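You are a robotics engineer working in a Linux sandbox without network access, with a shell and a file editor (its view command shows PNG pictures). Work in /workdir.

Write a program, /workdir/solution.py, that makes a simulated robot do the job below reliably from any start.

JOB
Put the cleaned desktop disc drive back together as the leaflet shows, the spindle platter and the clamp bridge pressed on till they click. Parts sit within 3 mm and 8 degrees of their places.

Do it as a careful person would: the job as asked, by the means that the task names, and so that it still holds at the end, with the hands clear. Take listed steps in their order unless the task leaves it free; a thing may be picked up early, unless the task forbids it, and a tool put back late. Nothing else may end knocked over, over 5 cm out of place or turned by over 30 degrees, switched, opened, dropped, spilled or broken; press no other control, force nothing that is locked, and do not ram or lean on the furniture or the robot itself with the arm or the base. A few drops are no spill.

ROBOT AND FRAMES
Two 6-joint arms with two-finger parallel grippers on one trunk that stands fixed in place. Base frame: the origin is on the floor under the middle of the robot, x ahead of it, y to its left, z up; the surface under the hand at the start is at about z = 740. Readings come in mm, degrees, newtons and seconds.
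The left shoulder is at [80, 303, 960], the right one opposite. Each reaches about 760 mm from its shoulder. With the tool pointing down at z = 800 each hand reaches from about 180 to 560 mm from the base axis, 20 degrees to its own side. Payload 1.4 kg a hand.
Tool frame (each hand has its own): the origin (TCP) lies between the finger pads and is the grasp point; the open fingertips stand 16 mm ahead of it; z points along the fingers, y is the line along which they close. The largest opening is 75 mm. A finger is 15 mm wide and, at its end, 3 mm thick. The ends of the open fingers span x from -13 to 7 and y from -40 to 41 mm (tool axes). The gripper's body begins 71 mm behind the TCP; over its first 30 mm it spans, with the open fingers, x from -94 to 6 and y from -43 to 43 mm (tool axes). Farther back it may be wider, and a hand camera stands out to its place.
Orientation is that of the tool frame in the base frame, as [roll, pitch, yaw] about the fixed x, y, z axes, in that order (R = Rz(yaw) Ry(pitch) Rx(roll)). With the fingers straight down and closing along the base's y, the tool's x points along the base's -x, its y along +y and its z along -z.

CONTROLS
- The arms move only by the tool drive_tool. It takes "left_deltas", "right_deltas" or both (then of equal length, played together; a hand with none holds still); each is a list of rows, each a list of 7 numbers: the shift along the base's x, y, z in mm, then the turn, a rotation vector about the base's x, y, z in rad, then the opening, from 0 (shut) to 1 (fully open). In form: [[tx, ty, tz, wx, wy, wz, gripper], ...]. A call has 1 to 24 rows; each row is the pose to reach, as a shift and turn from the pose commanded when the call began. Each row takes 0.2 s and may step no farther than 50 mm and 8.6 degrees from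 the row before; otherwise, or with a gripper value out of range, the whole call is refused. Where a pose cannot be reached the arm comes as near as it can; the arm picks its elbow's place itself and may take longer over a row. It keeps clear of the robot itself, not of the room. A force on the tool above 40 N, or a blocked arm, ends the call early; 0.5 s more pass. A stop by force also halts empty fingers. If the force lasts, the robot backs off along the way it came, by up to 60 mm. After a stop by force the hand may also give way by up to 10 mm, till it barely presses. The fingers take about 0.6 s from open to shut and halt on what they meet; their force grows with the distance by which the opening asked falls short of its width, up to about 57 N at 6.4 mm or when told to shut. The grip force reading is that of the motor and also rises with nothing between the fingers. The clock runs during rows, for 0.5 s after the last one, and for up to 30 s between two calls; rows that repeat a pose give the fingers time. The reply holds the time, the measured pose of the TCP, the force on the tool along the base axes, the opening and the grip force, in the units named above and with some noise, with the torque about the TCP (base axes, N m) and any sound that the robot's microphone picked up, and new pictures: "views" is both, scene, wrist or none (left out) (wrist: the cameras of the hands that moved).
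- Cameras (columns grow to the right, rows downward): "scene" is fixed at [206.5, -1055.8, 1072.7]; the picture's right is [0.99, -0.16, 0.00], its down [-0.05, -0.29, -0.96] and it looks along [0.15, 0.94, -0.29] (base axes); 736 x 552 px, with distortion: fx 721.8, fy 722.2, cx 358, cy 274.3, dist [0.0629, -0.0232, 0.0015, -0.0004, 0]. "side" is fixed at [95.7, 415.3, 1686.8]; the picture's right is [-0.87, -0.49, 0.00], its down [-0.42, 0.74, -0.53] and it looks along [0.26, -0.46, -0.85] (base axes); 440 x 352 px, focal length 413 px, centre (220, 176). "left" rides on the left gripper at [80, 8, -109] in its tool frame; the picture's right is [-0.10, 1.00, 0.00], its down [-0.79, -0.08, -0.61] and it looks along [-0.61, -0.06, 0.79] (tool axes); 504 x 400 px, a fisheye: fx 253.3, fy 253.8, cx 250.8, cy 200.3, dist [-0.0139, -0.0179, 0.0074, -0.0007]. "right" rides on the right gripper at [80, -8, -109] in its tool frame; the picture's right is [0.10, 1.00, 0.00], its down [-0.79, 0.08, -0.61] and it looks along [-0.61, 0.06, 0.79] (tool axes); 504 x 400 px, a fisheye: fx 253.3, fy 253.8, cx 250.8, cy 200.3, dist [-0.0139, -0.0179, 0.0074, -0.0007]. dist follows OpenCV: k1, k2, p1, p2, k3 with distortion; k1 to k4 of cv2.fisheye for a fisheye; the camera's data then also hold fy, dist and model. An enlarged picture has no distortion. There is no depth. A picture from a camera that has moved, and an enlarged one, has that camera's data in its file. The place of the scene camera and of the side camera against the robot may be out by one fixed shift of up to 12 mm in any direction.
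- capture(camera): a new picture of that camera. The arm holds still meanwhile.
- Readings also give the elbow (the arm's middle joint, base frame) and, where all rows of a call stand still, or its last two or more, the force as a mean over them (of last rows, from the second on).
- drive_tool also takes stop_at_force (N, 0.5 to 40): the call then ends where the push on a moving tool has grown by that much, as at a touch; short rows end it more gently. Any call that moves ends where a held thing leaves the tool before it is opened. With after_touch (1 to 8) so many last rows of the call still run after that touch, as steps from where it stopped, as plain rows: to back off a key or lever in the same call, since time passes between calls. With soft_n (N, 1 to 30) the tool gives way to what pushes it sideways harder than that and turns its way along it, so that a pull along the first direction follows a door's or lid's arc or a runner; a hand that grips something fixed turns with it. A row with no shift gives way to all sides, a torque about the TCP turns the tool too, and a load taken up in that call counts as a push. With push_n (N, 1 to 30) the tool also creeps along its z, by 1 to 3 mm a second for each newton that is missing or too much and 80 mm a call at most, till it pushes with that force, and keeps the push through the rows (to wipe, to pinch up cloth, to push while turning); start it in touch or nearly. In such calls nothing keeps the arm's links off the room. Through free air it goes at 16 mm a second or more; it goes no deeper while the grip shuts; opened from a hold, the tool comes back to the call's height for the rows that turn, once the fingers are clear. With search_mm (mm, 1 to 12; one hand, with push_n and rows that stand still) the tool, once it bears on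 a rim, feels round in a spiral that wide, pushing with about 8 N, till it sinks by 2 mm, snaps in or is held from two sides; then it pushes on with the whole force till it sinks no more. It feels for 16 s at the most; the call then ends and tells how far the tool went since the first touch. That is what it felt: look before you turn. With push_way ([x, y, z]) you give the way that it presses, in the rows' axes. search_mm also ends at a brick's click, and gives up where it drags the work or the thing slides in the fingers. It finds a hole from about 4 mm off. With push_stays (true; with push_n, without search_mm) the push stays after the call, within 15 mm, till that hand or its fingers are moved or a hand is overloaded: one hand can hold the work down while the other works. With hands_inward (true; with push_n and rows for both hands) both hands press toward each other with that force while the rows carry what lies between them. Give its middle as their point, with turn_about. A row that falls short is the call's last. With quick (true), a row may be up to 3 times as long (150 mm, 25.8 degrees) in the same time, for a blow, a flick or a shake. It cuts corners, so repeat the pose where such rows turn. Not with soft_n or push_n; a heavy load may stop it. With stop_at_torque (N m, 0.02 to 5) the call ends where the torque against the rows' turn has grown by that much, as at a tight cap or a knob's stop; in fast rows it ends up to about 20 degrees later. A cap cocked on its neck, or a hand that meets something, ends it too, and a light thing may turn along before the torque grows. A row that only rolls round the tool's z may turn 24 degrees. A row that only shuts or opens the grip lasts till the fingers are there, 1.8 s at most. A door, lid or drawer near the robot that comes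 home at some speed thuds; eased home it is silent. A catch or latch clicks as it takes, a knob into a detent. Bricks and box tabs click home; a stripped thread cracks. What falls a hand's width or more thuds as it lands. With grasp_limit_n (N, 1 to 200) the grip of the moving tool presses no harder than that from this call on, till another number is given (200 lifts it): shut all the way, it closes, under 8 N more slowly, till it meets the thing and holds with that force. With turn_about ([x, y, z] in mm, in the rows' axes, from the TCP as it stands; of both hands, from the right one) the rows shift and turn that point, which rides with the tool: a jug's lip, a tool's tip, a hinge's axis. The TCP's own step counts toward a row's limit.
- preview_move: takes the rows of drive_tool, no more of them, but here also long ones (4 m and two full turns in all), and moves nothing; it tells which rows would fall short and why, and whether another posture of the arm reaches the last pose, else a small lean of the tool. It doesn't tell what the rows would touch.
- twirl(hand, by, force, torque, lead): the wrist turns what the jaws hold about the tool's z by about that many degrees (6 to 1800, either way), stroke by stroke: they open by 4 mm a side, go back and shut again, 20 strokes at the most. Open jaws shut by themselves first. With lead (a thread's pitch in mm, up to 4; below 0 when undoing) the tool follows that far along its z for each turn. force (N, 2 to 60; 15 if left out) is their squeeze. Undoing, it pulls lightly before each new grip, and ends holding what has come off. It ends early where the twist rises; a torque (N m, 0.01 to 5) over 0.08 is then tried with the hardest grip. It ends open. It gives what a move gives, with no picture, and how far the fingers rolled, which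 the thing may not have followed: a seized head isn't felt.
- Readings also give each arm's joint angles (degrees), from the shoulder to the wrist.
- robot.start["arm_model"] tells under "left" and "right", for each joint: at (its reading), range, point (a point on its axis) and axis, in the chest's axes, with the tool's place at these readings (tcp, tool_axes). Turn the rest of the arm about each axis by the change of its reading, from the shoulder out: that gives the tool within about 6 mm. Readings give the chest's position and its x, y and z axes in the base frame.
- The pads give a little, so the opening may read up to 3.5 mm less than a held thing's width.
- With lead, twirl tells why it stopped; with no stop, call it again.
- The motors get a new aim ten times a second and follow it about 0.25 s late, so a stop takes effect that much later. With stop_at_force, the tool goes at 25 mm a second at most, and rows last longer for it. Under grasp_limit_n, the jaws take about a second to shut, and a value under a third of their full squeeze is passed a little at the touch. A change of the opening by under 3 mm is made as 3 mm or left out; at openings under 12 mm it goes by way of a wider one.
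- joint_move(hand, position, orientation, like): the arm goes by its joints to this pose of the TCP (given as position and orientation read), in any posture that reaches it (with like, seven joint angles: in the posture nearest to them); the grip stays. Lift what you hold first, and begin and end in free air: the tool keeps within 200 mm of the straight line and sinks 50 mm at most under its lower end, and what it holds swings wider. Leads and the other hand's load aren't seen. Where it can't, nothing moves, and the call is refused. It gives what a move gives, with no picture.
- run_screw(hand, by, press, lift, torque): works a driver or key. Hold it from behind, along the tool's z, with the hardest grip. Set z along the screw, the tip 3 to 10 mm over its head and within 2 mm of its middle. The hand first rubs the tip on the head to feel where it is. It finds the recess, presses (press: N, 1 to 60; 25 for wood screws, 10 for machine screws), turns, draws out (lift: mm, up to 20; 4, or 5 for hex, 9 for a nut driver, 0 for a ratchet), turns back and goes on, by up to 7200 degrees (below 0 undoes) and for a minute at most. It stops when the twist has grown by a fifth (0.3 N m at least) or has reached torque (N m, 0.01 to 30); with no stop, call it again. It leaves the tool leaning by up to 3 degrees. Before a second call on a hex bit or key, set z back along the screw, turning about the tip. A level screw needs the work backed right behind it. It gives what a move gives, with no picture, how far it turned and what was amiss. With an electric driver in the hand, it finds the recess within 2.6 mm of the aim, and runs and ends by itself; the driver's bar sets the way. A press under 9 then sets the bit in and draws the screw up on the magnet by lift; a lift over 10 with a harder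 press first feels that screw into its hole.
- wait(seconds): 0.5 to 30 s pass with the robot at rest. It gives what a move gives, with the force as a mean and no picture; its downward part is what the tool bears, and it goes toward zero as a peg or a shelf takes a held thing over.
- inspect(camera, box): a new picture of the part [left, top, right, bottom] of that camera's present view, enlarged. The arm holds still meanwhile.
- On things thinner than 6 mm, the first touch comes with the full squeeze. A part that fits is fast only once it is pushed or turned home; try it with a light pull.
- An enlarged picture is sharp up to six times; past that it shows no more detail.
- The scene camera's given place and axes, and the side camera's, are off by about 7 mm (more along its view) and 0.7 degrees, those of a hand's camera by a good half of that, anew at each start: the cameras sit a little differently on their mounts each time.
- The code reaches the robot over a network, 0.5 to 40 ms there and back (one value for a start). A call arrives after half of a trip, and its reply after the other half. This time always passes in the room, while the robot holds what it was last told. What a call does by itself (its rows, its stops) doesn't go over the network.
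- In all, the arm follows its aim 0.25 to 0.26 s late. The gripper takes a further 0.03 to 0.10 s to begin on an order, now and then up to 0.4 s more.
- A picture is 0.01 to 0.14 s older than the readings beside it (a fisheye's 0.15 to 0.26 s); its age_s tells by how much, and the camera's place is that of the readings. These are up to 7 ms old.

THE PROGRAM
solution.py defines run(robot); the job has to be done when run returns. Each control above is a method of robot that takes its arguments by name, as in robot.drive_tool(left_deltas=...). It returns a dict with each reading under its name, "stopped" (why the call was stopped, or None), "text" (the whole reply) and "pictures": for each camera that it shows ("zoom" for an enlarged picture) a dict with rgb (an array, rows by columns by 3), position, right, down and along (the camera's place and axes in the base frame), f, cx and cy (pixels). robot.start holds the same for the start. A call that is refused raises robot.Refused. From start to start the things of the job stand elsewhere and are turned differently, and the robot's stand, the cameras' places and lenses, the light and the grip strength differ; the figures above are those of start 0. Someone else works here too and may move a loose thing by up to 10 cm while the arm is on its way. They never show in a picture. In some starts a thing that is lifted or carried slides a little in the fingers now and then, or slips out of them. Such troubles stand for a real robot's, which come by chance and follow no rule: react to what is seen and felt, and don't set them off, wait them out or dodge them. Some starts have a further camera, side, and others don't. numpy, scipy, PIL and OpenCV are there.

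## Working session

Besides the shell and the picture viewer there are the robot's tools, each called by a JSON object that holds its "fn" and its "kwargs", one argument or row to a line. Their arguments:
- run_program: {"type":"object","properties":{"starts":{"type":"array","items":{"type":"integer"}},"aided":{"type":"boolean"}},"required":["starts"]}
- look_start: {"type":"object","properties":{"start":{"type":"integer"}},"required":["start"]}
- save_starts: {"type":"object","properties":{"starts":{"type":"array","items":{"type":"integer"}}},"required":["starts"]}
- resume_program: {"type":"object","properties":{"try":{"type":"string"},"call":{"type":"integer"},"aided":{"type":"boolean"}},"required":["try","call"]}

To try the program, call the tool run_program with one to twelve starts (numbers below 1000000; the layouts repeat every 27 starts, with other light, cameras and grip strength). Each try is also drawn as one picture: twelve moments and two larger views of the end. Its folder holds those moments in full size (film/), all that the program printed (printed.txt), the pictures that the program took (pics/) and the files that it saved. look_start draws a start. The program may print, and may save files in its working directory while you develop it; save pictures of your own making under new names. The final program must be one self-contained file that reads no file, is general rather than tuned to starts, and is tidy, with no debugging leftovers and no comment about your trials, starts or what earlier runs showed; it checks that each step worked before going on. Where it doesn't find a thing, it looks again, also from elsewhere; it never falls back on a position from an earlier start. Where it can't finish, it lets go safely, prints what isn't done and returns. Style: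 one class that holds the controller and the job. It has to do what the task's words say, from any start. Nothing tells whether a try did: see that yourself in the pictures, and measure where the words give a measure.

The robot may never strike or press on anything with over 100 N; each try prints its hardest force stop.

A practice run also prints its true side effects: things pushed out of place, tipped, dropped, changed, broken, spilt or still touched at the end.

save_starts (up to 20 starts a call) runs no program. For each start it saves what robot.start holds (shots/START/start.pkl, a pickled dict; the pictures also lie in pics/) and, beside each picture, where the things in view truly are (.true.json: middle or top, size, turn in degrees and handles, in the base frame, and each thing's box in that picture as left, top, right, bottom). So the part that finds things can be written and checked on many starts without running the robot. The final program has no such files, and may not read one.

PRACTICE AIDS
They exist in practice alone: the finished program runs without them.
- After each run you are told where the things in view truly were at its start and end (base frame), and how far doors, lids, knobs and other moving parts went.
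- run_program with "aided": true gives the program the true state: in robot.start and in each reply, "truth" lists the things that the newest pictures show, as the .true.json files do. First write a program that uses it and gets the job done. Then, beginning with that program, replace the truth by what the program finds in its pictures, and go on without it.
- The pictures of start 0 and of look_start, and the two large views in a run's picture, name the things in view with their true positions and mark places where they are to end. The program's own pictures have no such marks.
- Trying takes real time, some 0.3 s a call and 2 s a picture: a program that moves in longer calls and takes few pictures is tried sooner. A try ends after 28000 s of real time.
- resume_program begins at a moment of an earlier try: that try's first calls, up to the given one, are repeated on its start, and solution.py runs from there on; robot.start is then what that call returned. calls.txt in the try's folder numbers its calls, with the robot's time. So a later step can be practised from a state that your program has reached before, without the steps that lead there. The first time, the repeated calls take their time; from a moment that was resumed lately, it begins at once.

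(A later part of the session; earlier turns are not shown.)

{"fn": "run_program", "kwargs": {
  "starts": [85,89,90,91,92,96,97,99,101,102,105,107]
}}

```text
start 85: the program ran to its end; ended at 707 s after 664 calls; force stops 0; side effects: none; picture: runs/043_start85/film.png
truly, at the start (base frame, mm): drive chassis middle [423.0, 60.0, 762.0], turned 121.0 degrees; controller board middle [556.0, -219.0, 753.0], turned -112.0 degrees; rubber damper middle [397.0, 306.0, 744.0], turned 60.0 degrees; rubber damper middle [656.0, -299.0, 744.0], turned -87.0 degrees; rubber damper middle [646.0, 142.0, 744.0], turned -144.0 degrees; rubber damper middle [350.0, -222.0, 744.0], turned 103.0 degrees; motor deck middle [627.0, 34.0, 748.0], turned 141.0 degrees; laser pickup middle [475.0, -94.0, 745.0], turned -123.0 degrees; large gear middle [440.0, -222.0, 747.0], turned -14.0 degrees; small gear middle [678.0, -75.0, 747.0], turned -124.0 degrees; medium gear middle [353.0, -129.0, 747.0], turned -52.0 degrees; disc loader middle [537.0, 305.0, 756.0], turned -102.0 degrees; clamp disc middle [421.0, 453.0, 746.0], turned -97.0 degrees; spindle platter middle [423.0, -327.0, 745.0], turned 92.0 degrees; clamp bridge middle [546.0, 439.0, 753.0], turned -3.0 degrees; flat return box left lid wing middle [411.0, -647.0, 741.0], turned to 0.0 degrees (shut 90.0, open 0.0)
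truly, at the end (base frame, mm): drive chassis middle [418.0, 23.0, 762.0], turned -80.0 degrees; controller board middle [438.0, 26.0, 748.0], turned -81.0 degrees; rubber damper middle [486.0, -4.0, 748.0], turned 0.0 degrees; rubber damper middle [473.0, 70.0, 748.0], turned 119.0 degrees; motor deck middle [438.0, 26.0, 761.0], turned -80.0 degrees; laser pickup middle [454.0, 29.0, 760.0], turned -80.0 degrees; large gear middle [356.0, 44.0, 751.0], turned -10.0 degrees; small gear middle [361.0, 15.0, 751.0], turned -97.0 degrees; medium gear middle [365.0, -11.0, 751.0], turned -46.0 degrees; disc loader middle [414.0, 22.0, 769.0], turned -80.0 degrees; clamp disc middle [412.0, 21.0, 781.0], turned -117.0 degrees; spindle platter middle [411.0, 22.0, 768.0], turned -143.0 degrees; clamp bridge middle [411.0, 21.0, 781.0], turned -80.0 degrees; antistatic pad middle [546.0, 439.0, 744.0], turned -93.0 degrees; antistatic pad middle [541.0, 305.0, 747.0], turned -102.0 degrees; flat return box left lid wing middle [411.0, -647.0, 741.0], turned to 0.0 degrees (shut 90.0, open 0.0)
truly, parts that move: flat return box left lid wing turns from 90 (shut) to 0 (open) degrees: 0 at the start, 0 to 0 on the way, 0 at the end; flat return box lid flap turns from 90 (shut) to 0 (open) degrees: 0 at the start, 0 to 0 on the way, 0 at the end
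f390 The drive is assembled.
moves 17 plunges 14 real 1087 cpu 83

start 89: the program ran to its end; ended at 767 s after 763 calls; force stops 0; side effects: none; picture: runs/043_start89/film.png
truly, at the start (base frame, mm): drive chassis middle [298.0, 176.0, 762.0], turned 1.0 degrees; controller board middle [469.0, -81.0, 753.0], turned -62.0 degrees; rubber damper middle [422.0, -6.0, 744.0], turned -173.0 degrees; rubber damper middle [406.0, 152.0, 744.0], turned -103.0 degrees; rubber damper middle [471.0, -171.0, 744.0], turned 173.0 degrees; rubber damper middle [603.0, -74.0, 744.0], turned 129.0 degrees; motor deck middle [322.0, -251.0, 756.0], turned 84.0 degrees; large gear middle [299.0, -73.0, 747.0], turned -39.0 degrees; small gear middle [593.0, 62.0, 747.0], turned 100.0 degrees; medium gear middle [547.0, 198.0, 747.0], turned -129.0 degrees; disc loader middle [351.0, 389.0, 756.0], turned -76.0 degrees; clamp disc middle [382.0, 605.0, 746.0], turned 127.0 degrees; spindle platter middle [504.0, 100.0, 745.0], turned 140.0 degrees; clamp bridge middle [418.0, 542.0, 753.0], turned -2.0 degrees; antistatic pad middle [354.0, 390.0, 747.0], turned -76.0 degrees; flat return box lid flap middle [418.0, -457.0, 741.0], turned to 0.0 degrees (shut 90.0, open 0.0)
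truly, at the end (base frame, mm): drive chassis middle [329.0, 67.0, 762.0], turned 40.0 degrees; controller board middle [316.0, 82.0, 748.0], turned 40.0 degrees; rubber damper middle [314.0, 26.0, 748.0], turned -96.0 degrees; rubber damper middle [260.0, 90.0, 748.0], turned -75.0 degrees; rubber damper middle [318.0, 138.0, 748.0], turned 128.0 degrees; rubber damper middle [372.0, 74.0, 748.0], turned 156.0 degrees; motor deck middle [316.0, 81.0, 761.0], turned 40.0 degrees; laser pickup middle [305.0, 94.0, 760.0], turned 40.0 degrees; large gear middle [342.0, 2.0, 751.0], turned -34.0 degrees; small gear middle [365.0, 21.0, 751.0], turned 79.0 degrees; medium gear middle [385.0, 38.0, 751.0], turned -161.0 degrees; disc loader middle [331.0, 65.0, 769.0], turned 40.0 degrees; clamp disc middle [334.0, 61.0, 781.0], turned 47.0 degrees; spindle platter middle [334.0, 60.0, 768.0], turned -157.0 degrees; clamp bridge middle [334.0, 61.0, 781.0], turned 40.0 degrees; antistatic pad middle [354.0, 390.0, 747.0], turned -76.0 degrees
truly, parts that move: flat return box lid flap turns from 90 (shut) to 0 (open) degrees: 0 at the start, 0 to 0 on the way, 0 at the end; flat return box left lid wing turns from 90 (shut) to 0 (open) degrees: 0 at the start, 0 to 0 on the way, 0 at the end
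f191 Setback: the damper has slid in the fingers.
f195 Setback: the damper is not where it should be.
f222 Setback: the damper has slid in the fingers.
f468 The drive is assembled.
moves 20 plunges 14 real 1252 cpu 108

start 90: the program ran to its end; ended at 724 s after 697 calls; force stops 0; side effects: none; picture: runs/043_start90/film.png
truly, at the start (base frame, mm): drive chassis middle [469.0, 102.0, 762.0], turned -82.0 degrees; controller board middle [645.0, -193.0, 753.0], turned -72.0 degrees; rubber damper middle [629.0, 65.0, 744.0], turned 111.0 degrees; rubber damper middle [633.0, -271.0, 744.0], turned -171.0 degrees; rubber damper middle [637.0, 28.0, 744.0], turned -38.0 degrees; rubber damper middle [332.0, -175.0, 744.0], turned -149.0 degrees; motor deck middle [389.0, -70.0, 748.0], turned 136.0 degrees; laser pickup middle [348.0, -243.0, 745.0], turned -90.0 degrees; large gear middle [561.0, 242.0, 747.0], turned 167.0 degrees; small gear middle [547.0, -251.0, 747.0], turned -157.0 degrees; medium gear middle [528.0, -183.0, 747.0], turned -126.0 degrees; disc loader middle [416.0, 298.0, 756.0], turned -90.0 degrees; clamp disc middle [311.0, 95.0, 746.0], turned 57.0 degrees; spindle platter middle [438.0, -198.0, 745.0], turned 176.0 degrees; clamp bridge middle [483.0, 479.0, 753.0], turned 27.0 degrees; antistatic pad middle [420.0, 298.0, 747.0], turned -90.0 degrees
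truly, at the end (base frame, mm): drive chassis middle [382.0, -19.0, 762.0], turned -100.0 degrees; controller board middle [402.0, -23.0, 748.0], turned -100.0 degrees; rubber damper middle [437.0, -68.0, 748.0], turned 172.0 degrees; rubber damper middle [354.0, -53.0, 748.0], turned 48.0 degrees; rubber damper middle [450.0, 7.0, 748.0], turned -102.0 degrees; motor deck middle [401.0, -23.0, 761.0], turned -100.0 degrees; laser pickup middle [420.0, -26.0, 760.0], turned -100.0 degrees; large gear middle [331.0, 22.0, 751.0], turned 128.0 degrees; small gear middle [325.0, -8.0, 751.0], turned -112.0 degrees; medium gear middle [321.0, -33.0, 751.0], turned -92.0 degrees; disc loader middle [378.0, -18.0, 769.0], turned -100.0 degrees; clamp disc middle [375.0, -19.0, 781.0], turned 113.0 degrees; spindle platter middle [374.0, -18.0, 768.0], turned -164.0 degrees; clamp bridge middle [374.0, -18.0, 781.0], turned -100.0 degrees; antistatic pad middle [420.0, 298.0, 747.0], turned -90.0 degrees; antistatic pad middle [483.0, 479.0, 744.0], turned -63.0 degrees
f255 Setback: the deck has slipped out of the fingers.
f259 Setback: the deck has slipped out of the fingers.
f407 The drive is assembled.
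moves 20 plunges 14 real 1127 cpu 87

start 91: the program ran to its end; ended at 771 s after 786 calls; force stops 0; side effects: none; picture: runs/043_start91/film.png
truly, at the start (base frame, mm): drive chassis middle [557.0, -45.0, 762.0], turned 1.0 degrees; controller board middle [704.0, -209.0, 753.0], turned -87.0 degrees; rubber damper middle [377.0, -257.0, 744.0], turned -177.0 degrees; rubber damper middle [533.0, -381.0, 744.0], turned 112.0 degrees; rubber damper middle [472.0, -271.0, 744.0], turned -8.0 degrees; rubber damper middle [528.0, -291.0, 744.0], turned -102.0 degrees; motor deck middle [432.0, -353.0, 756.0], turned -76.0 degrees; laser pickup middle [444.0, -329.0, 745.0], turned 144.0 degrees; large gear middle [687.0, 38.0, 747.0], turned -9.0 degrees; small gear middle [488.0, -233.0, 747.0], turned 169.0 degrees; medium gear middle [361.0, -45.0, 747.0], turned 34.0 degrees; disc loader middle [502.0, 185.0, 756.0], turned -83.0 degrees; clamp disc middle [368.0, 162.0, 746.0], turned 71.0 degrees; spindle platter middle [391.0, -183.0, 745.0], turned -135.0 degrees; clamp bridge middle [547.0, 366.0, 753.0], turned 21.0 degrees; antistatic pad middle [547.0, 366.0, 744.0], turned -69.0 degrees
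truly, at the end (base frame, mm): drive chassis middle [412.0, -4.0, 762.0], turned -80.0 degrees; controller board middle [432.0, -1.0, 748.0], turned -80.0 degrees; rubber damper middle [480.0, -31.0, 748.0], turned -38.0 degrees; rubber damper middle [384.0, 29.0, 748.0], turned 9.0 degrees; rubber damper middle [467.0, 44.0, 748.0], turned 7.0 degrees; rubber damper middle [397.0, -46.0, 748.0], turned -83.0 degrees; motor deck middle [431.0, -1.0, 761.0], turned -80.0 degrees; laser pickup middle [449.0, 2.0, 760.0], turned -80.0 degrees; large gear middle [350.0, 17.0, 751.0], turned -41.0 degrees; small gear middle [355.0, -13.0, 751.0], turned -139.0 degrees; medium gear middle [359.0, -37.0, 751.0], turned 27.0 degrees; disc loader middle [408.0, -5.0, 769.0], turned -80.0 degrees; clamp disc middle [405.0, -7.0, 781.0], turned 87.0 degrees; spindle platter middle [404.0, -6.0, 768.0], turned -106.0 degrees; clamp bridge middle [404.0, -6.0, 781.0], turned -80.0 degrees; antistatic pad middle [548.0, 366.0, 744.0], turned -69.0 degrees
truly, parts that move: flat return box lid flap turns from 90 (shut) to 0 (open) degrees: 0 at the start, 0 to 0 on the way, 0 at the end
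f260 Setback: the damper has slid in the fingers.
f496 The drive is assembled.
moves 20 plunges 14 real 1262 cpu 116

start 92: the program ran to its end; ended at 791 s after 722 calls; force stops 0; side effects: none; picture: runs/043_start92/film.png
truly, at the start (base frame, mm): drive chassis middle [622.0, 77.0, 762.0], turned -100.0 degrees; controller board middle [671.0, -299.0, 753.0], turned -102.0 degrees; rubber damper middle [656.0, -75.0, 744.0], turned -40.0 degrees; rubber damper middle [381.0, -24.0, 744.0], turned -68.0 degrees; rubber damper middle [525.0, -273.0, 745.0], turned 46.0 degrees; rubber damper middle [384.0, -247.0, 744.0], turned 7.0 degrees; motor deck middle [496.0, -221.0, 753.0], turned 53.0 degrees; laser pickup middle [629.0, -379.0, 745.0], turned 70.0 degrees; large gear middle [534.0, -73.0, 747.0], turned 67.0 degrees; small gear middle [432.0, -346.0, 747.0], turned 156.0 degrees; medium gear middle [470.0, -43.0, 747.0], turned 124.0 degrees; disc loader middle [578.0, 265.0, 756.0], turned -98.0 degrees; clamp disc middle [478.0, 117.0, 746.0], turned -72.0 degrees; spindle platter middle [422.0, 15.0, 745.0], turned 101.0 degrees; clamp bridge middle [580.0, 399.0, 753.0], turned -13.0 degrees; antistatic pad middle [643.0, -135.0, 745.0], turned -90.0 degrees
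truly, at the end (base frame, mm): drive chassis middle [469.0, -477.0, 762.0], turned 100.0 degrees; controller board middle [450.0, -480.0, 748.0], turned 100.0 degrees; rubber damper middle [402.0, -450.0, 748.0], turned -88.0 degrees; rubber damper middle [414.0, -524.0, 748.0], turned 56.0 degrees; motor deck middle [451.0, -480.0, 761.0], turned 100.0 degrees; laser pickup middle [432.0, -484.0, 760.0], turned 100.0 degrees; large gear middle [532.0, -498.0, 751.0], turned 18.0 degrees; small gear middle [526.0, -468.0, 751.0], turned 39.0 degrees; medium gear middle [521.0, -443.0, 751.0], turned 90.0 degrees; disc loader middle [473.0, -476.0, 769.0], turned 100.0 degrees; clamp disc middle [477.0, -476.0, 781.0], turned -128.0 degrees; spindle platter middle [477.0, -475.0, 768.0], turned 41.0 degrees; clamp bridge middle [477.0, -475.0, 781.0], turned -80.0 degrees; antistatic pad middle [580.0, 400.0, 744.0], turned -103.0 degrees; antistatic pad middle [582.0, 265.0, 747.0], turned -98.0 degrees; flat return box left lid wing middle [460.0, -697.0, 741.0], turned to 0.0 degrees (shut 90.0, open 0.0)
truly, parts that move: flat return box lid flap turns from 90 (shut) to 0 (open) degrees: 0 at the start, 0 to 0 on the way, 0 at the end; flat return box left lid wing turns from 90 (shut) to 0 (open) degrees: 0 at the start, 0 to 0 on the way, 0 at the end
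f091 Setback: the board is not where it should be.
f421 The drive is assembled.
moves 22 plunges 14 real 1234 cpu 87

start 96: the program ran to its end; ended at 747 s after 687 calls; force stops 0; side effects: none; picture: runs/043_start96/film.png
truly, at the start (base frame, mm): drive chassis middle [571.0, 39.0, 762.0], turned -84.0 degrees; controller board middle [548.0, -269.0, 753.0], turned -63.0 degrees; rubber damper middle [497.0, 163.0, 744.0], turned 104.0 degrees; rubber damper middle [450.0, 9.0, 744.0], turned -102.0 degrees; rubber damper middle [380.0, -354.0, 744.0], turned 154.0 degrees; rubber damper middle [720.0, -159.0, 744.0], turned -53.0 degrees; motor deck middle [578.0, -141.0, 758.0], turned -88.0 degrees; laser pickup middle [576.0, -388.0, 745.0], turned 107.0 degrees; large gear middle [391.0, 125.0, 747.0], turned -95.0 degrees; small gear middle [413.0, 42.0, 747.0], turned 153.0 degrees; medium gear middle [426.0, -171.0, 747.0], turned 123.0 degrees; disc loader middle [629.0, 239.0, 756.0], turned -85.0 degrees; clamp disc middle [461.0, 230.0, 746.0], turned 18.0 degrees; spindle platter middle [625.0, -327.0, 745.0], turned 137.0 degrees; clamp bridge middle [545.0, 405.0, 753.0], turned -11.0 degrees; antistatic pad middle [545.0, 405.0, 744.0], turned -101.0 degrees
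truly, at the end (base frame, mm): drive chassis middle [468.0, 5.0, 762.0], turned -100.0 degrees; controller board middle [488.0, 1.0, 748.0], turned -100.0 degrees; rubber damper middle [522.0, -43.0, 748.0], turned 82.0 degrees; rubber damper middle [536.0, 31.0, 748.0], turned -83.0 degrees; rubber damper middle [454.0, 46.0, 748.0], turned -126.0 degrees; motor deck middle [487.0, 2.0, 761.0], turned -101.0 degrees; laser pickup middle [505.0, -2.0, 760.0], turned -101.0 degrees; large gear middle [417.0, 47.0, 751.0], turned -111.0 degrees; small gear middle [412.0, 17.0, 751.0], turned 100.0 degrees; medium gear middle [407.0, -8.0, 751.0], turned 157.0 degrees; disc loader middle [465.0, 5.0, 769.0], turned -100.0 degrees; clamp disc middle [461.0, 5.0, 781.0], turned 1.0 degrees; spindle platter middle [461.0, 7.0, 768.0], turned -179.0 degrees; clamp bridge middle [460.0, 6.0, 781.0], turned -101.0 degrees; antistatic pad middle [545.0, 405.0, 744.0], turned -101.0 degrees; antistatic pad middle [548.0, -269.0, 744.0], turned -63.0 degrees
f410 The drive is assembled.
moves 18 plunges 14 real 1201 cpu 94

start 97: the program ran to its end; ended at 740 s after 704 calls; force stops 0; side effects: none; picture: runs/043_start97/film.png
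truly, at the start (base frame, mm): drive chassis middle [401.0, 225.0, 762.0], turned 6.0 degrees; controller board middle [464.0, -150.0, 753.0], turned -96.0 degrees; rubber damper middle [326.0, 25.0, 744.0], turned -147.0 degrees; rubber damper middle [451.0, 25.0, 744.0], turned -145.0 degrees; rubber damper middle [509.0, -271.0, 744.0], turned -86.0 degrees; rubber damper middle [332.0, 86.0, 744.0], turned 74.0 degrees; motor deck middle [359.0, -65.0, 756.0], turned 6.0 degrees; laser pickup middle [253.0, 81.0, 745.0], turned 122.0 degrees; large gear middle [308.0, -162.0, 747.0], turned 19.0 degrees; small gear middle [336.0, -281.0, 747.0], turned 146.0 degrees; medium gear middle [573.0, -187.0, 747.0], turned 22.0 degrees; disc loader middle [430.0, 408.0, 756.0], turned -87.0 degrees; clamp disc middle [546.0, 209.0, 746.0], turned -105.0 degrees; spindle platter middle [501.0, -84.0, 745.0], turned -171.0 degrees; clamp bridge middle [443.0, 556.0, 753.0], turned -30.0 degrees; antistatic pad middle [402.0, -35.0, 745.0], turned -84.0 degrees
truly, at the end (base frame, mm): drive chassis middle [380.0, 112.0, 762.0], turned 20.0 degrees; controller board middle [374.0, 131.0, 748.0], turned 20.0 degrees; rubber damper middle [351.0, 78.0, 748.0], turned -118.0 degrees; rubber damper middle [423.0, 104.0, 748.0], turned -168.0 degrees; rubber damper middle [324.0, 157.0, 748.0], turned 13.0 degrees; rubber damper middle [396.0, 183.0, 748.0], turned 31.0 degrees; motor deck middle [374.0, 130.0, 761.0], turned 20.0 degrees; laser pickup middle [367.0, 149.0, 760.0], turned 19.0 degrees; large gear middle [370.0, 46.0, 751.0], turned 28.0 degrees; small gear middle [398.0, 56.0, 751.0], turned -170.0 degrees; medium gear middle [422.0, 65.0, 751.0],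 turned 53.0 degrees; disc loader middle [381.0, 108.0, 769.0], turned 19.0 degrees; clamp disc middle [383.0, 105.0, 781.0], turned -157.0 degrees; spindle platter middle [383.0, 105.0, 768.0], turned -152.0 degrees; clamp bridge middle [383.0, 104.0, 781.0], turned 19.0 degrees; antistatic pad middle [434.0, 409.0, 747.0], turned -87.0 degrees
truly, parts that move: flat return box lid flap turns from 90 (shut) to 0 (open) degrees: 0 at the start, 0 to 0 on the way, 0 at the end
f090 Setback: the damper is not where it should be.
f245 Setback: the white gear has slid in the fingers.
f412 The drive is assembled.
moves 21 plunges 14 real 1144 cpu 94

start 99: the program ran to its end; ended at 145 s after 147 calls; force stops 0; side effects: none; picture: runs/043_start99/film.png
truly, at the start (base frame, mm): drive chassis middle [560.0, -84.0, 762.0], turned -111.0 degrees; controller board middle [697.0, -388.0, 753.0], turned -54.0 degrees; rubber damper middle [424.0, -233.0, 744.0], turned -110.0 degrees; rubber damper middle [359.0, -148.0, 744.0], turned -102.0 degrees; rubber damper middle [448.0, -459.0, 744.0], turned -149.0 degrees; rubber damper middle [543.0, -353.0, 744.0], turned -75.0 degrees; motor deck middle [426.0, -351.0, 748.0], turned 84.0 degrees; laser pickup middle [369.0, -535.0, 745.0], turned 120.0 degrees; large gear middle [355.0, -82.0, 747.0], turned 127.0 degrees; small gear middle [407.0, -455.0, 747.0], turned 49.0 degrees; medium gear middle [499.0, -227.0, 747.0], turned -41.0 degrees; disc loader middle [497.0, 116.0, 756.0], turned -87.0 degrees; clamp disc middle [416.0, -112.0, 746.0], turned 83.0 degrees; spindle platter middle [526.0, -547.0, 745.0], turned -97.0 degrees; clamp bridge middle [519.0, 264.0, 753.0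], turned 36.0 degrees; antistatic pad middle [501.0, 116.0, 747.0], turned -87.0 degrees
truly, at the end (base frame, mm): drive chassis middle [415.0, -44.0, 762.0], turned -100.0 degrees; controller board middle [697.0, -388.0, 753.0], turned -54.0 degrees; rubber damper middle [424.0, -233.0, 744.0], turned -110.0 degrees; rubber damper middle [359.0, -148.0, 744.0], turned -102.0 degrees; rubber damper middle [448.0, -459.0, 744.0], turned -149.0 degrees; rubber damper middle [543.0, -353.0, 744.0], turned -75.0 degrees; motor deck middle [426.0, -351.0, 748.0], turned 84.0 degrees; laser pickup middle [369.0, -535.0, 745.0], turned 120.0 degrees; large gear middle [398.0, -173.0, 747.0], turned 116.0 degrees; small gear middle [407.0, -455.0, 747.0], turned 49.0 degrees; medium gear middle [499.0, -227.0, 747.0], turned -41.0 degrees; disc loader middle [497.0, 116.0, 756.0], turned -87.0 degrees; clamp disc middle [340.0, -197.0, 746.0], turned 71.0 degrees; spindle platter middle [526.0, -547.0, 745.0], turned -97.0 degrees; clamp bridge middle [519.0, 264.0, 753.0], turned 36.0 degrees; antistatic pad middle [519.0, 264.0, 744.0], turned -54.0 degrees
f092 Setback: there is no way to go on with the board.
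f092 Setback: there is no way to go on with the board.
f092 Setback: there is no way to go on with the board.
f092 Not fitted: board, damper, damper, damper, damper, yellow gear, red gear, white gear, deck, platter, pickup, l
moves 3 plunges 0 real 333 cpu 52

start 101: the program ran to its end; ended at 715 s after 668 calls; force stops 0; side effects: none; picture: runs/043_start101/film.png
truly, at the start (base frame, mm): drive chassis middle [495.0, 79.0, 762.0], turned -83.0 degrees; controller board middle [562.0, -227.0, 753.0], turned -105.0 degrees; rubber damper middle [648.0, 58.0, 744.0], turned -160.0 degrees; rubber damper middle [286.0, -330.0, 744.0], turned 88.0 degrees; rubber damper middle [290.0, -235.0, 744.0], turned -113.0 degrees; rubber damper middle [391.0, -394.0, 744.0], turned -19.0 degrees; motor deck middle [420.0, -267.0, 748.0], turned 113.0 degrees; laser pickup middle [676.0, -231.0, 745.0], turned -16.0 degrees; large gear middle [362.0, -140.0, 747.0], turned -175.0 degrees; small gear middle [468.0, -375.0, 747.0], turned 76.0 degrees; medium gear middle [358.0, 91.0, 747.0], turned 49.0 degrees; disc loader middle [534.0, 247.0, 756.0], turned -92.0 degrees; clamp disc middle [307.0, 377.0, 746.0], turned -34.0 degrees; spindle platter middle [318.0, -75.0, 745.0], turned 88.0 degrees; clamp bridge middle [435.0, 430.0, 753.0], turned -1.0 degrees; antistatic pad middle [435.0, 430.0, 744.0], turned -91.0 degrees
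truly, at the end (base frame, mm): drive chassis middle [398.0, -22.0, 762.0], turned -100.0 degrees; controller board middle [418.0, -25.0, 748.0], turned -101.0 degrees; rubber damper middle [466.0, 5.0, 748.0], turned -94.0 degrees; rubber damper middle [453.0, -70.0, 748.0], turned 121.0 degrees; motor deck middle [417.0, -25.0, 761.0], turned -101.0 degrees; laser pickup middle [432.0, -29.0, 760.0], turned -101.0 degrees; large gear middle [347.0, 20.0, 751.0], turned -132.0 degrees; small gear middle [342.0, -9.0, 751.0], turned 131.0 degrees; medium gear middle [337.0, -35.0, 751.0], turned 30.0 degrees; disc loader middle [395.0, -21.0, 769.0], turned -100.0 degrees; clamp disc middle [391.0, -21.0, 781.0], turned -62.0 degrees; spindle platter middle [390.0, -20.0, 768.0], turned 73.0 degrees; clamp bridge middle [390.0, -20.0, 781.0], turned -100.0 degrees; antistatic pad middle [435.0, 430.0, 744.0], turned -91.0 degrees; antistatic pad middle [440.0, -242.0, 744.0], turned -91.0 degrees; flat return box lid flap middle [468.0, -607.0, 741.0], turned to 0.0 degrees (shut 90.0, open 0.0)
truly, parts that move: flat return box lid flap turns from 90 (shut) to 0 (open) degrees: 0 at the start, 0 to 0 on the way, 0 at the end
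f072 Setback: the platter has slipped out of the fingers.
f273 Setback: the pickup is not where it should be.
f385 The drive is assembled.
moves 18 plunges 14 real 1137 cpu 82

start 102: the program ran to its end; ended at 625 s after 621 calls; force stops 0; side effects: none; picture: runs/043_start102/film.png
truly, at the start (base frame, mm): drive chassis middle [454.0, -10.0, 762.0], turned 94.0 degrees; controller board middle [550.0, -380.0, 753.0], turned -126.0 degrees; rubber damper middle [464.0, -364.0, 744.0], turned 13.0 degrees; rubber damper middle [313.0, -369.0, 744.0], turned 78.0 degrees; rubber damper middle [573.0, -79.0, 744.0], turned -46.0 degrees; rubber damper middle [618.0, -262.0, 744.0], turned -11.0 degrees; motor deck middle [416.0, -259.0, 754.0], turned -36.0 degrees; laser pickup middle [467.0, -439.0, 745.0], turned -93.0 degrees; large gear middle [549.0, -157.0, 747.0], turned 77.0 degrees; small gear middle [560.0, -480.0, 747.0], turned 136.0 degrees; medium gear middle [314.0, -46.0, 747.0], turned 176.0 degrees; disc loader middle [546.0, 171.0, 756.0], turned -83.0 degrees; clamp disc middle [619.0, -100.0, 746.0], turned -21.0 degrees; spindle platter middle [409.0, -450.0, 745.0], turned 133.0 degrees; clamp bridge middle [471.0, 293.0, 753.0], turned -7.0 degrees; antistatic pad middle [501.0, -259.0, 745.0], turned -77.0 degrees
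truly, at the end (base frame, mm): drive chassis middle [416.0, -22.0, 762.0], turned -160.0 degrees; controller board middle [423.0, -41.0, 748.0], turned -160.0 degrees; rubber damper middle [473.0, -67.0, 748.0], turned 47.0 degrees; rubber damper middle [373.0, -15.0, 748.0], turned -30.0 degrees; rubber damper middle [444.0, 11.0, 748.0], turned 25.0 degrees; motor deck middle [423.0, -40.0, 761.0], turned -160.0 degrees; laser pickup middle [428.0, -56.0, 760.0], turned -159.0 degrees; large gear middle [426.0, 43.0, 751.0], turned 85.0 degrees; small gear middle [398.0, 32.0, 751.0], turned -158.0 degrees; medium gear middle [373.0, 24.0, 751.0], turned -175.0 degrees; disc loader middle [415.0, -19.0, 769.0], turned -160.0 degrees; clamp disc middle [413.0, -14.0, 781.0], turned 48.0 degrees; spindle platter middle [413.0, -15.0, 768.0], turned -172.0 degrees; clamp bridge middle [414.0, -15.0, 781.0], turned 20.0 degrees; antistatic pad middle [471.0, 293.0, 744.0], turned -97.0 degrees; antistatic pad middle [501.0, -259.0, 745.0], turned -77.0 degrees
f386 The drive is assembled.
moves 15 plunges 14 real 1049 cpu 75

start 105: the program ran to its end; ended at 651 s after 639 calls; force stops 0; side effects: none; picture: runs/043_start105/film.png
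truly, at the start (base frame, mm): drive chassis middle [353.0, 172.0, 762.0], turned 96.0 degrees; controller board middle [595.0, -201.0, 753.0], turned -87.0 degrees; rubber damper middle [293.0, -225.0, 744.0], turned -85.0 degrees; rubber damper middle [504.0, 120.0, 744.0], turned 68.0 degrees; rubber damper middle [530.0, 86.0, 744.0], turned -107.0 degrees; rubber damper middle [290.0, -80.0, 744.0], turned -42.0 degrees; motor deck middle [543.0, -52.0, 758.0], turned 6.0 degrees; laser pickup middle [486.0, -241.0, 745.0], turned -67.0 degrees; large gear middle [369.0, -122.0, 747.0], turned 159.0 degrees; small gear middle [436.0, -221.0, 747.0], turned 96.0 degrees; medium gear middle [659.0, -149.0, 747.0], turned 101.0 degrees; disc loader middle [536.0, 360.0, 756.0], turned -101.0 degrees; clamp disc middle [522.0, 179.0, 746.0], turned -168.0 degrees; spindle platter middle [410.0, 21.0, 745.0], turned 131.0 degrees; clamp bridge middle [580.0, 517.0, 753.0], turned -8.0 degrees; flat return box left lid wing middle [361.0, -597.0, 741.0], turned to 0.0 degrees (shut 90.0, open 0.0)
truly, at the end (base frame, mm): drive chassis middle [396.0, 27.0, 762.0], turned -39.0 degrees; controller board middle [409.0, 42.0, 748.0], turned -39.0 degrees; rubber damper middle [353.0, 33.0, 748.0], turned -115.0 degrees; rubber damper middle [406.0, 98.0, 748.0], turned -69.0 degrees; rubber damper middle [411.0, -14.0, 748.0], turned -121.0 degrees; rubber damper middle [465.0, 50.0, 748.0], turned -9.0 degrees; motor deck middle [408.0, 41.0, 761.0], turned -40.0 degrees; laser pickup middle [418.0, 53.0, 760.0], turned -40.0 degrees; large gear middle [334.0, 2.0, 751.0], turned 179.0 degrees; small gear middle [358.0, -17.0, 751.0], turned 176.0 degrees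; medium gear middle [378.0, -33.0, 751.0], turned 134.0 degrees; disc loader middle [392.0, 23.0, 769.0], turned -39.0 degrees; clamp disc middle [391.0, 21.0, 781.0], turned 128.0 degrees; spindle platter middle [391.0, 21.0, 768.0], turned 139.0 degrees; clamp bridge middle [391.0, 20.0, 781.0], turned -39.0 degrees; flat return box lid flap middle [468.0, -507.0, 741.0], turned to 0.0 degrees (shut 90.0, open 0.0)
truly, parts that move: flat return box left lid wing turns from 90 (shut) to 0 (open) degrees: 0 at the start, 0 to 0 on the way, 0 at the end; flat return box lid flap turns from 90 (shut) to 0 (open) degrees: 0 at the start, 0 to 0 on the way, 0 at the end
f405 The drive is assembled.
moves 16 plunges 14 real 1056 cpu 85

start 107: the program ran to its end; ended at 631 s after 635 calls; force stops 0; side effects: none; picture: runs/043_start107/film.png
truly, at the start (base frame, mm): drive chassis middle [461.0, 25.0, 762.0], turned 100.0 degrees; controller board middle [538.0, -316.0, 753.0], turned -99.0 degrees; rubber damper middle [259.0, -220.0, 744.0], turned -137.0 degrees; rubber damper middle [343.0, 24.0, 744.0], turned 94.0 degrees; rubber damper middle [307.0, -63.0, 744.0], turned -99.0 degrees; rubber damper middle [306.0, -488.0, 744.0], turned -45.0 degrees; motor deck middle [461.0, -198.0, 758.0], turned -156.0 degrees; laser pickup middle [422.0, -310.0, 745.0], turned 94.0 degrees; large gear middle [359.0, -201.0, 747.0], turned -87.0 degrees; small gear middle [323.0, -360.0, 747.0], turned 41.0 degrees; medium gear middle [576.0, -162.0, 747.0], turned 106.0 degrees; disc loader middle [456.0, 215.0, 756.0], turned -87.0 degrees; clamp disc middle [251.0, 47.0, 746.0], turned 107.0 degrees; spindle platter middle [524.0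, -100.0, 745.0], turned -144.0 degrees; clamp bridge middle [526.0, 359.0, 753.0], turned -18.0 degrees; antistatic pad middle [493.0, -185.0, 745.0], turned -90.0 degrees
truly, at the end (base frame, mm): drive chassis middle [436.0, -20.0, 762.0], turned 140.0 degrees; controller board middle [423.0, -35.0, 748.0], turned 140.0 degrees; motor deck middle [424.0, -34.0, 761.0], turned 140.0 degrees; laser pickup middle [412.0, -48.0, 760.0], turned 139.0 degrees; large gear middle [498.0, 3.0, 751.0], turned 38.0 degrees; small gear middle [475.0, 23.0, 751.0], turned 109.0 degrees; medium gear middle [455.0, 40.0, 751.0], turned 123.0 degrees; disc loader middle [438.0, -16.0, 769.0], turned 140.0 degrees; clamp disc middle [441.0, -14.0, 781.0], turned 67.0 degrees; spindle platter middle [441.0, -13.0, 768.0], turned -134.0 degrees; clamp bridge middle [441.0, -14.0, 781.0], turned -41.0 degrees; antistatic pad middle [526.0, 359.0, 744.0], turned -108.0 degrees; antistatic pad middle [460.0, 215.0, 747.0], turned -87.0 degrees; antistatic pad middle [538.0, -316.0, 744.0], turned -99.0 degrees; flat return box lid flap middle [418.0, -657.0, 741.0], turned to 0.0 degrees (shut 90.0, open 0.0); antistatic pad middle [493.0, -185.0, 745.0], turned -90.0 degrees
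truly, parts that move: flat return box lid flap turns from 90 (shut) to 0 (open) degrees: 0 at the start, 0 to 0 on the way, 0 at the end
f207 Setback: the white gear is not where it should be.
f299 Setback: the loader has slipped out of the fingers.
f389 The drive is assembled.
moves 17 plunges 14 real 1029 cpu 74
```

```bash
cd /workdir; ls runs/043_start101 | grep -v "^f[0-9]" | grep -v ^state; grep -h "seated pickup" runs/043_start*/log.txt; grep -A32 "== pickup" runs/043_start101/log.txt | cut -c1-130 | tail -42; head -c 600 runs/043_start101/printed.txt
```

```text
calls.txt
film
film.png
log.txt
map.png
pics
printed.txt
solution.py
  seated pickup [ 0.5 -1.6 -0.8 -0.3 -0.1  0.1]
  seated pickup [ 0.1 -0.8 -0.9 -1.9 -0.   0.1]
  seated pickup [ 0.3 -2.2 -1.1 -1.1 -0.3 -0.1]
  seated pickup [-0.1 -0.8 -0.8  1.3  0.  -0.1]
  seated pickup [-0.1 -0.6 -0.6  0.1 -0.1  0.1]
  seated pickup [-0.3 -0.3 -0.9 -0.2 -0.2 -0.3]
  seated pickup [ 0.3  1.4 -0.9 -0.6  0.1 -0.3]
  seated pickup [-0.8  0.8 -0.7  0.3 -0.3  0.1]
  seated pickup [-0.4 -0.2 -0.5  0.4 -0.1  0.3]
  seated pickup [-0.2 -0.1 -0.6  0.3 -0.4 -0.1]
  seated pickup [ 0.3  1.  -1.2  0.8 -0.1 -0.1]
  shut w 21.0 F 54.4
   f270 r pickup m=0.93 n=428 s=0.8 [ 0.5 -0.1 -0.7] [-0.2 -0.  -0. ]
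  picked w 21.0 F 54.2 [ 0.  -0.1 -1.4] [-0.4  0.3  0. ]
   f271 r pickup m=0.79 n=431 s=2.7 [-0.8 -0.1  0.1] [-0.7 -0.6 -0.2]
  bear 1 [0.3, -0.2, 0.8] [ 0.3 -0.   0.3]
   f272 r pickup m=0.48 n=396 s=2.8 [-1.1 -0.1  0.3] [-0.3  1.6 -0.8] REJECT
   f273 r pickup m=0.57 n=253 s=1.2 [-0.  -0.4  0.2] [-0.6  0.4 -0.9] REJECT
f273 Setback: the pickup is not where it should be.
   f274 r pickup spot NEW m=0.87 n=303 at [ 475.4 -241.6  741.1]
== pickup R10 w44 SEAT [1.1] t=547 real 903 call 519
   f275 r pickup m=0.82 n=310 s=10.6 [-5.   1.1 -0.5] [-0.6  5.7 -1.8]
   f276 r pickup m=0.81 n=341 s=6.9 [-1.6  0.2  0.3] [-0.   3.4  1.6]
  shut w 42.8 F 53.5
   f277 r pickup m=0.89 n=284 s=2.1 [-2.1 -1.   0.9] [-0.7  1.5  0.3]
  picked w 42.8 F 54.1 [-0.1 -0.5 -0.5] [-0.5  0.6  0.4]
   f278 r chassis m=0.96 n=474 s=0.7 [0.3 0.6 0.1] [-0.1  0.1 -0.1]
   f279 r board none
   f280 r deck m=0.96 n=100 s=0.9 [ 0.4  0.7 -0.1] [ 0.3  0.  -0.2]
   f281 r pickup m=0.95 n=281 s=2.6 [-0.1 -0.   0.1] [1.5 0.4 0.2]
   f282 r pickup m=0.94 n=281 s=1.6 [-0.  -0.   0.1] [0.8 0.2 0.1]
   f283 r chassis m=0.96 n=467 s=1.3 [ 0.3  0.6 -0.1] [ 0.  -0.  -0.2]
   f284 r board none
   f285 r deck m=0.95 n=96 s=1.7 [ 0.3  0.6 -0.3] [ 0.5 -0.1 -0.2]
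  offset [-0.8  0.1 15.   0.3  0.4 -0.1] [0.2, -0.2, -0.5]
  glide [-0.6 -0.7  8. ]
  glide [-0.6  0.1  5.7]
  glide [-0.  -0.8  2.4]
  glide [0.2 0.5 1.7]
  glide [ 0.1 -0.7 -1.1]
  glide [ 0.5  0.3 -1.3]
  glide [ 0.9  0.4 -5. ]
   f286 r pickup m=0.90 n=266 s=1.1 [-0.  -0.1  0.1] [0.5 0.1 0.1]
   f287 r chassis m=0.96 n=427 s=2.7 [-0.9 -1.3 -0.3] [-0.3  0.   0.2]
   f288 r board none
   f289 r deck m=0.90 n=143 s=2.8 [-0.9 -1.2 -0.6] [-0.4 -0.1  0.1]
  offset [ 0.5  2.1 -0.4  0.4 -0.  -0. ] [-2.2, -1.5, 0.0]
  bear 3.5 [1.5, 0.9, 4.0] [ 0.3 -1.4 -0.2]
  bear 1 [1.3, 0.6, 1.6] [-0.6 -0.4  0.4]
   f290 r pickup m=0.87 n=273 s=0.8 [-0.  -0.1  0.1] [0.3 0.1 0. ]
   f291 r chassis m=0.96 n=446 s=1.7 [0.6 0.5 0.6] [0.1 0.  0. ]
   f292 r board none
   f293 r deck m=0.96 n=184 s=1.7 [0.6 0.6 0.4] [ 0.3 -0.1 -0. ]
f072 Setback: the platter has slipped out of the fingers.
f273 Setback: the pickup is not where it should be.
f385 The drive is assembled.
moves 18 plunges 14 real 1137 cpu 82
```

```bash
cd /workdir; grep -A12 "^   f293" runs/043_start101/log.txt | cut -c1-130; for s in 85 89 90 91 92 96 97 101 102 105 107; do echo $s $(grep -h "seated pickup" runs/043_start$s/log.txt); done; ls runs/043_start101/film; head -c 1500 runs/043_start101/calls.txt; ls runs/043_start101/pics | head
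```

```text
   f293 r deck m=0.96 n=184 s=1.7 [0.6 0.6 0.4] [ 0.3 -0.1 -0. ]
  offset [ 0.5 -1.4 -0.6  0.1  0.3  0. ] [1.3, 0.6, 1.6]
   f294 r chassis m=0.98 n=480 s=0.9 [-0.7 -0.5  0.2] [-0.1  0.1  0.1]
   f295 r board none
   f296 r deck m=0.98 n=171 s=1.0 [-0.6 -0.4 -0.1] [ 0.2 -0.   0. ]
   f297 r pickup m=0.99 n=258 s=0.4 [ 0.  -0.2 -0.1] [-0.4 -0.5  0. ]
  seated pickup [ 0.5 -1.6 -0.8 -0.3 -0.1  0.1]
== loader L10 w38 SEAT [0.7] t=582 real 954 call 552
   f298 l chassis m=0.84 n=318 s=1.4 [-0.6  1.6 -0.7] [-0.  -0.2  0. ]
   f299 l deck m=0.97 n=142 s=1.4 [-0.5  1.8 -1.1] [ 0.2 -0.4  0.1]
   f300 l pickup m=0.97 n=116 s=1.0 [-0.2  1.9 -1.1] [0.1 0.2 0.2]
   f301 l chassis m=0.97 n=315 s=1.4 [ 0.1 -0.1 -0.3] [ 0.2 -0.3  0.1]
   f302 l deck m=0.98 n=82 s=0.7 [ 0.1  0.2 -0.4] [ 0.1 -0.1  0.1]
85 seated pickup [-0.1 -0.6 -0.6 0.1 -0.1 0.1]
89 seated pickup [-0.3 -0.3 -0.9 -0.2 -0.2 -0.3]
90 seated pickup [ 0.3 1.4 -0.9 -0.6 0.1 -0.3]
91 seated pickup [-0.8 0.8 -0.7 0.3 -0.3 0.1]
92 seated pickup [-0.4 -0.2 -0.5 0.4 -0.1 0.3]
96 seated pickup [-0.2 -0.1 -0.6 0.3 -0.4 -0.1]
97 seated pickup [ 0.3 1. -1.2 0.8 -0.1 -0.1]
101 seated pickup [ 0.5 -1.6 -0.8 -0.3 -0.1 0.1]
102 seated pickup [ 0.1 -0.8 -0.9 -1.9 -0. 0.1]
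105 seated pickup [ 0.3 -2.2 -1.1 -1.1 -0.3 -0.1]
107 seated pickup [-0.1 -0.8 -0.8 1.3 0. -0.1]
00_0s.png
01_22s.png
02_57s.png
03_94s.png
04_123s.png
05_174s.png
06_220s.png
07_305s.png
08_377s.png
09_467s.png
10_652s.png
11_715s.png
1 3.3 s drive_tool
2 6.8 s drive_tool
3 6.8 s capture
4 7.2 s inspect
5 8.5 s inspect
6 8.6 s inspect
7 9.2 s inspect
8 9.4 s inspect
9 10.2 s inspect
10 11.3 s inspect
11 11.5 s inspect
12 11.7 s inspect
13 11.8 s inspect
14 12.0 s inspect
15 12.1 s inspect
16 12.3 s inspect
17 12.4 s inspect
18 12.4 s inspect
19 12.5 s inspect
20 12.5 s inspect
21 15.1 s drive_tool
22 15.1 s capture
23 15.5 s inspect
24 15.7 s inspect
25 16.1 s inspect
26 17.3 s inspect
27 18.4 s inspect
28 19.1 s inspect
29 19.1 s inspect
30 22.3 s drive_tool
31 22.3 s capture
32 22.7 s inspect
33 22.9 s inspect
34 25.5 s inspect
35 25.5 s inspect
36 28.1 s drive_tool
37 28.1 s capture
38 28.5 s inspect
39 28.9 s inspect
40 30.8 s inspect
41 30.9 s inspect
42 31.1 s inspect
43 31.2 s inspect
44 31.4 s inspect
45 33.4 s drive_tool
46 36.7 s drive_tool
47 36.7 s capture
48 37.1 s inspect
49 37.4 s inspect
50 37.8 s inspect
51 39.8 s inspect
52 40.0 s inspect
53 40.2 s inspect
54 40.3 s inspect
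55 40.5 s inspect
56 40.6 s inspect
57 40.8 s inspect
58 40.9 s inspect
59 41.0 s inspect
60 41.0 s inspect
61 43.6 s drive_tool
62 43.6 s capture
63 44.0 s inspect
64 44.3 s inspect
65 45.4 s inspect
66 46.7 s inspect
67 47.3 s inspect
68 47.5 s inspect
69 47.5 s inspect
70 50.9 s drive_tool
71 50.9 s capture
72 52.5 s inspect
73 53.8 s inspect
74 54.5 s inspect
75 54.5 s inspect
76 57.0 s drive_tool
77 57.0 s capture
78 57.3 s inspect
79 57.9 s inspect
80 59.8 s inspect
81 59.9 s inspect
82 60.2 s inspect
83 60.4 s i000_left.json
000_left.png
000_right.json
000_right.png
000_scene.json
000_scene.png
000_side.json
000_side.png
004_left.json
004_left.png
```

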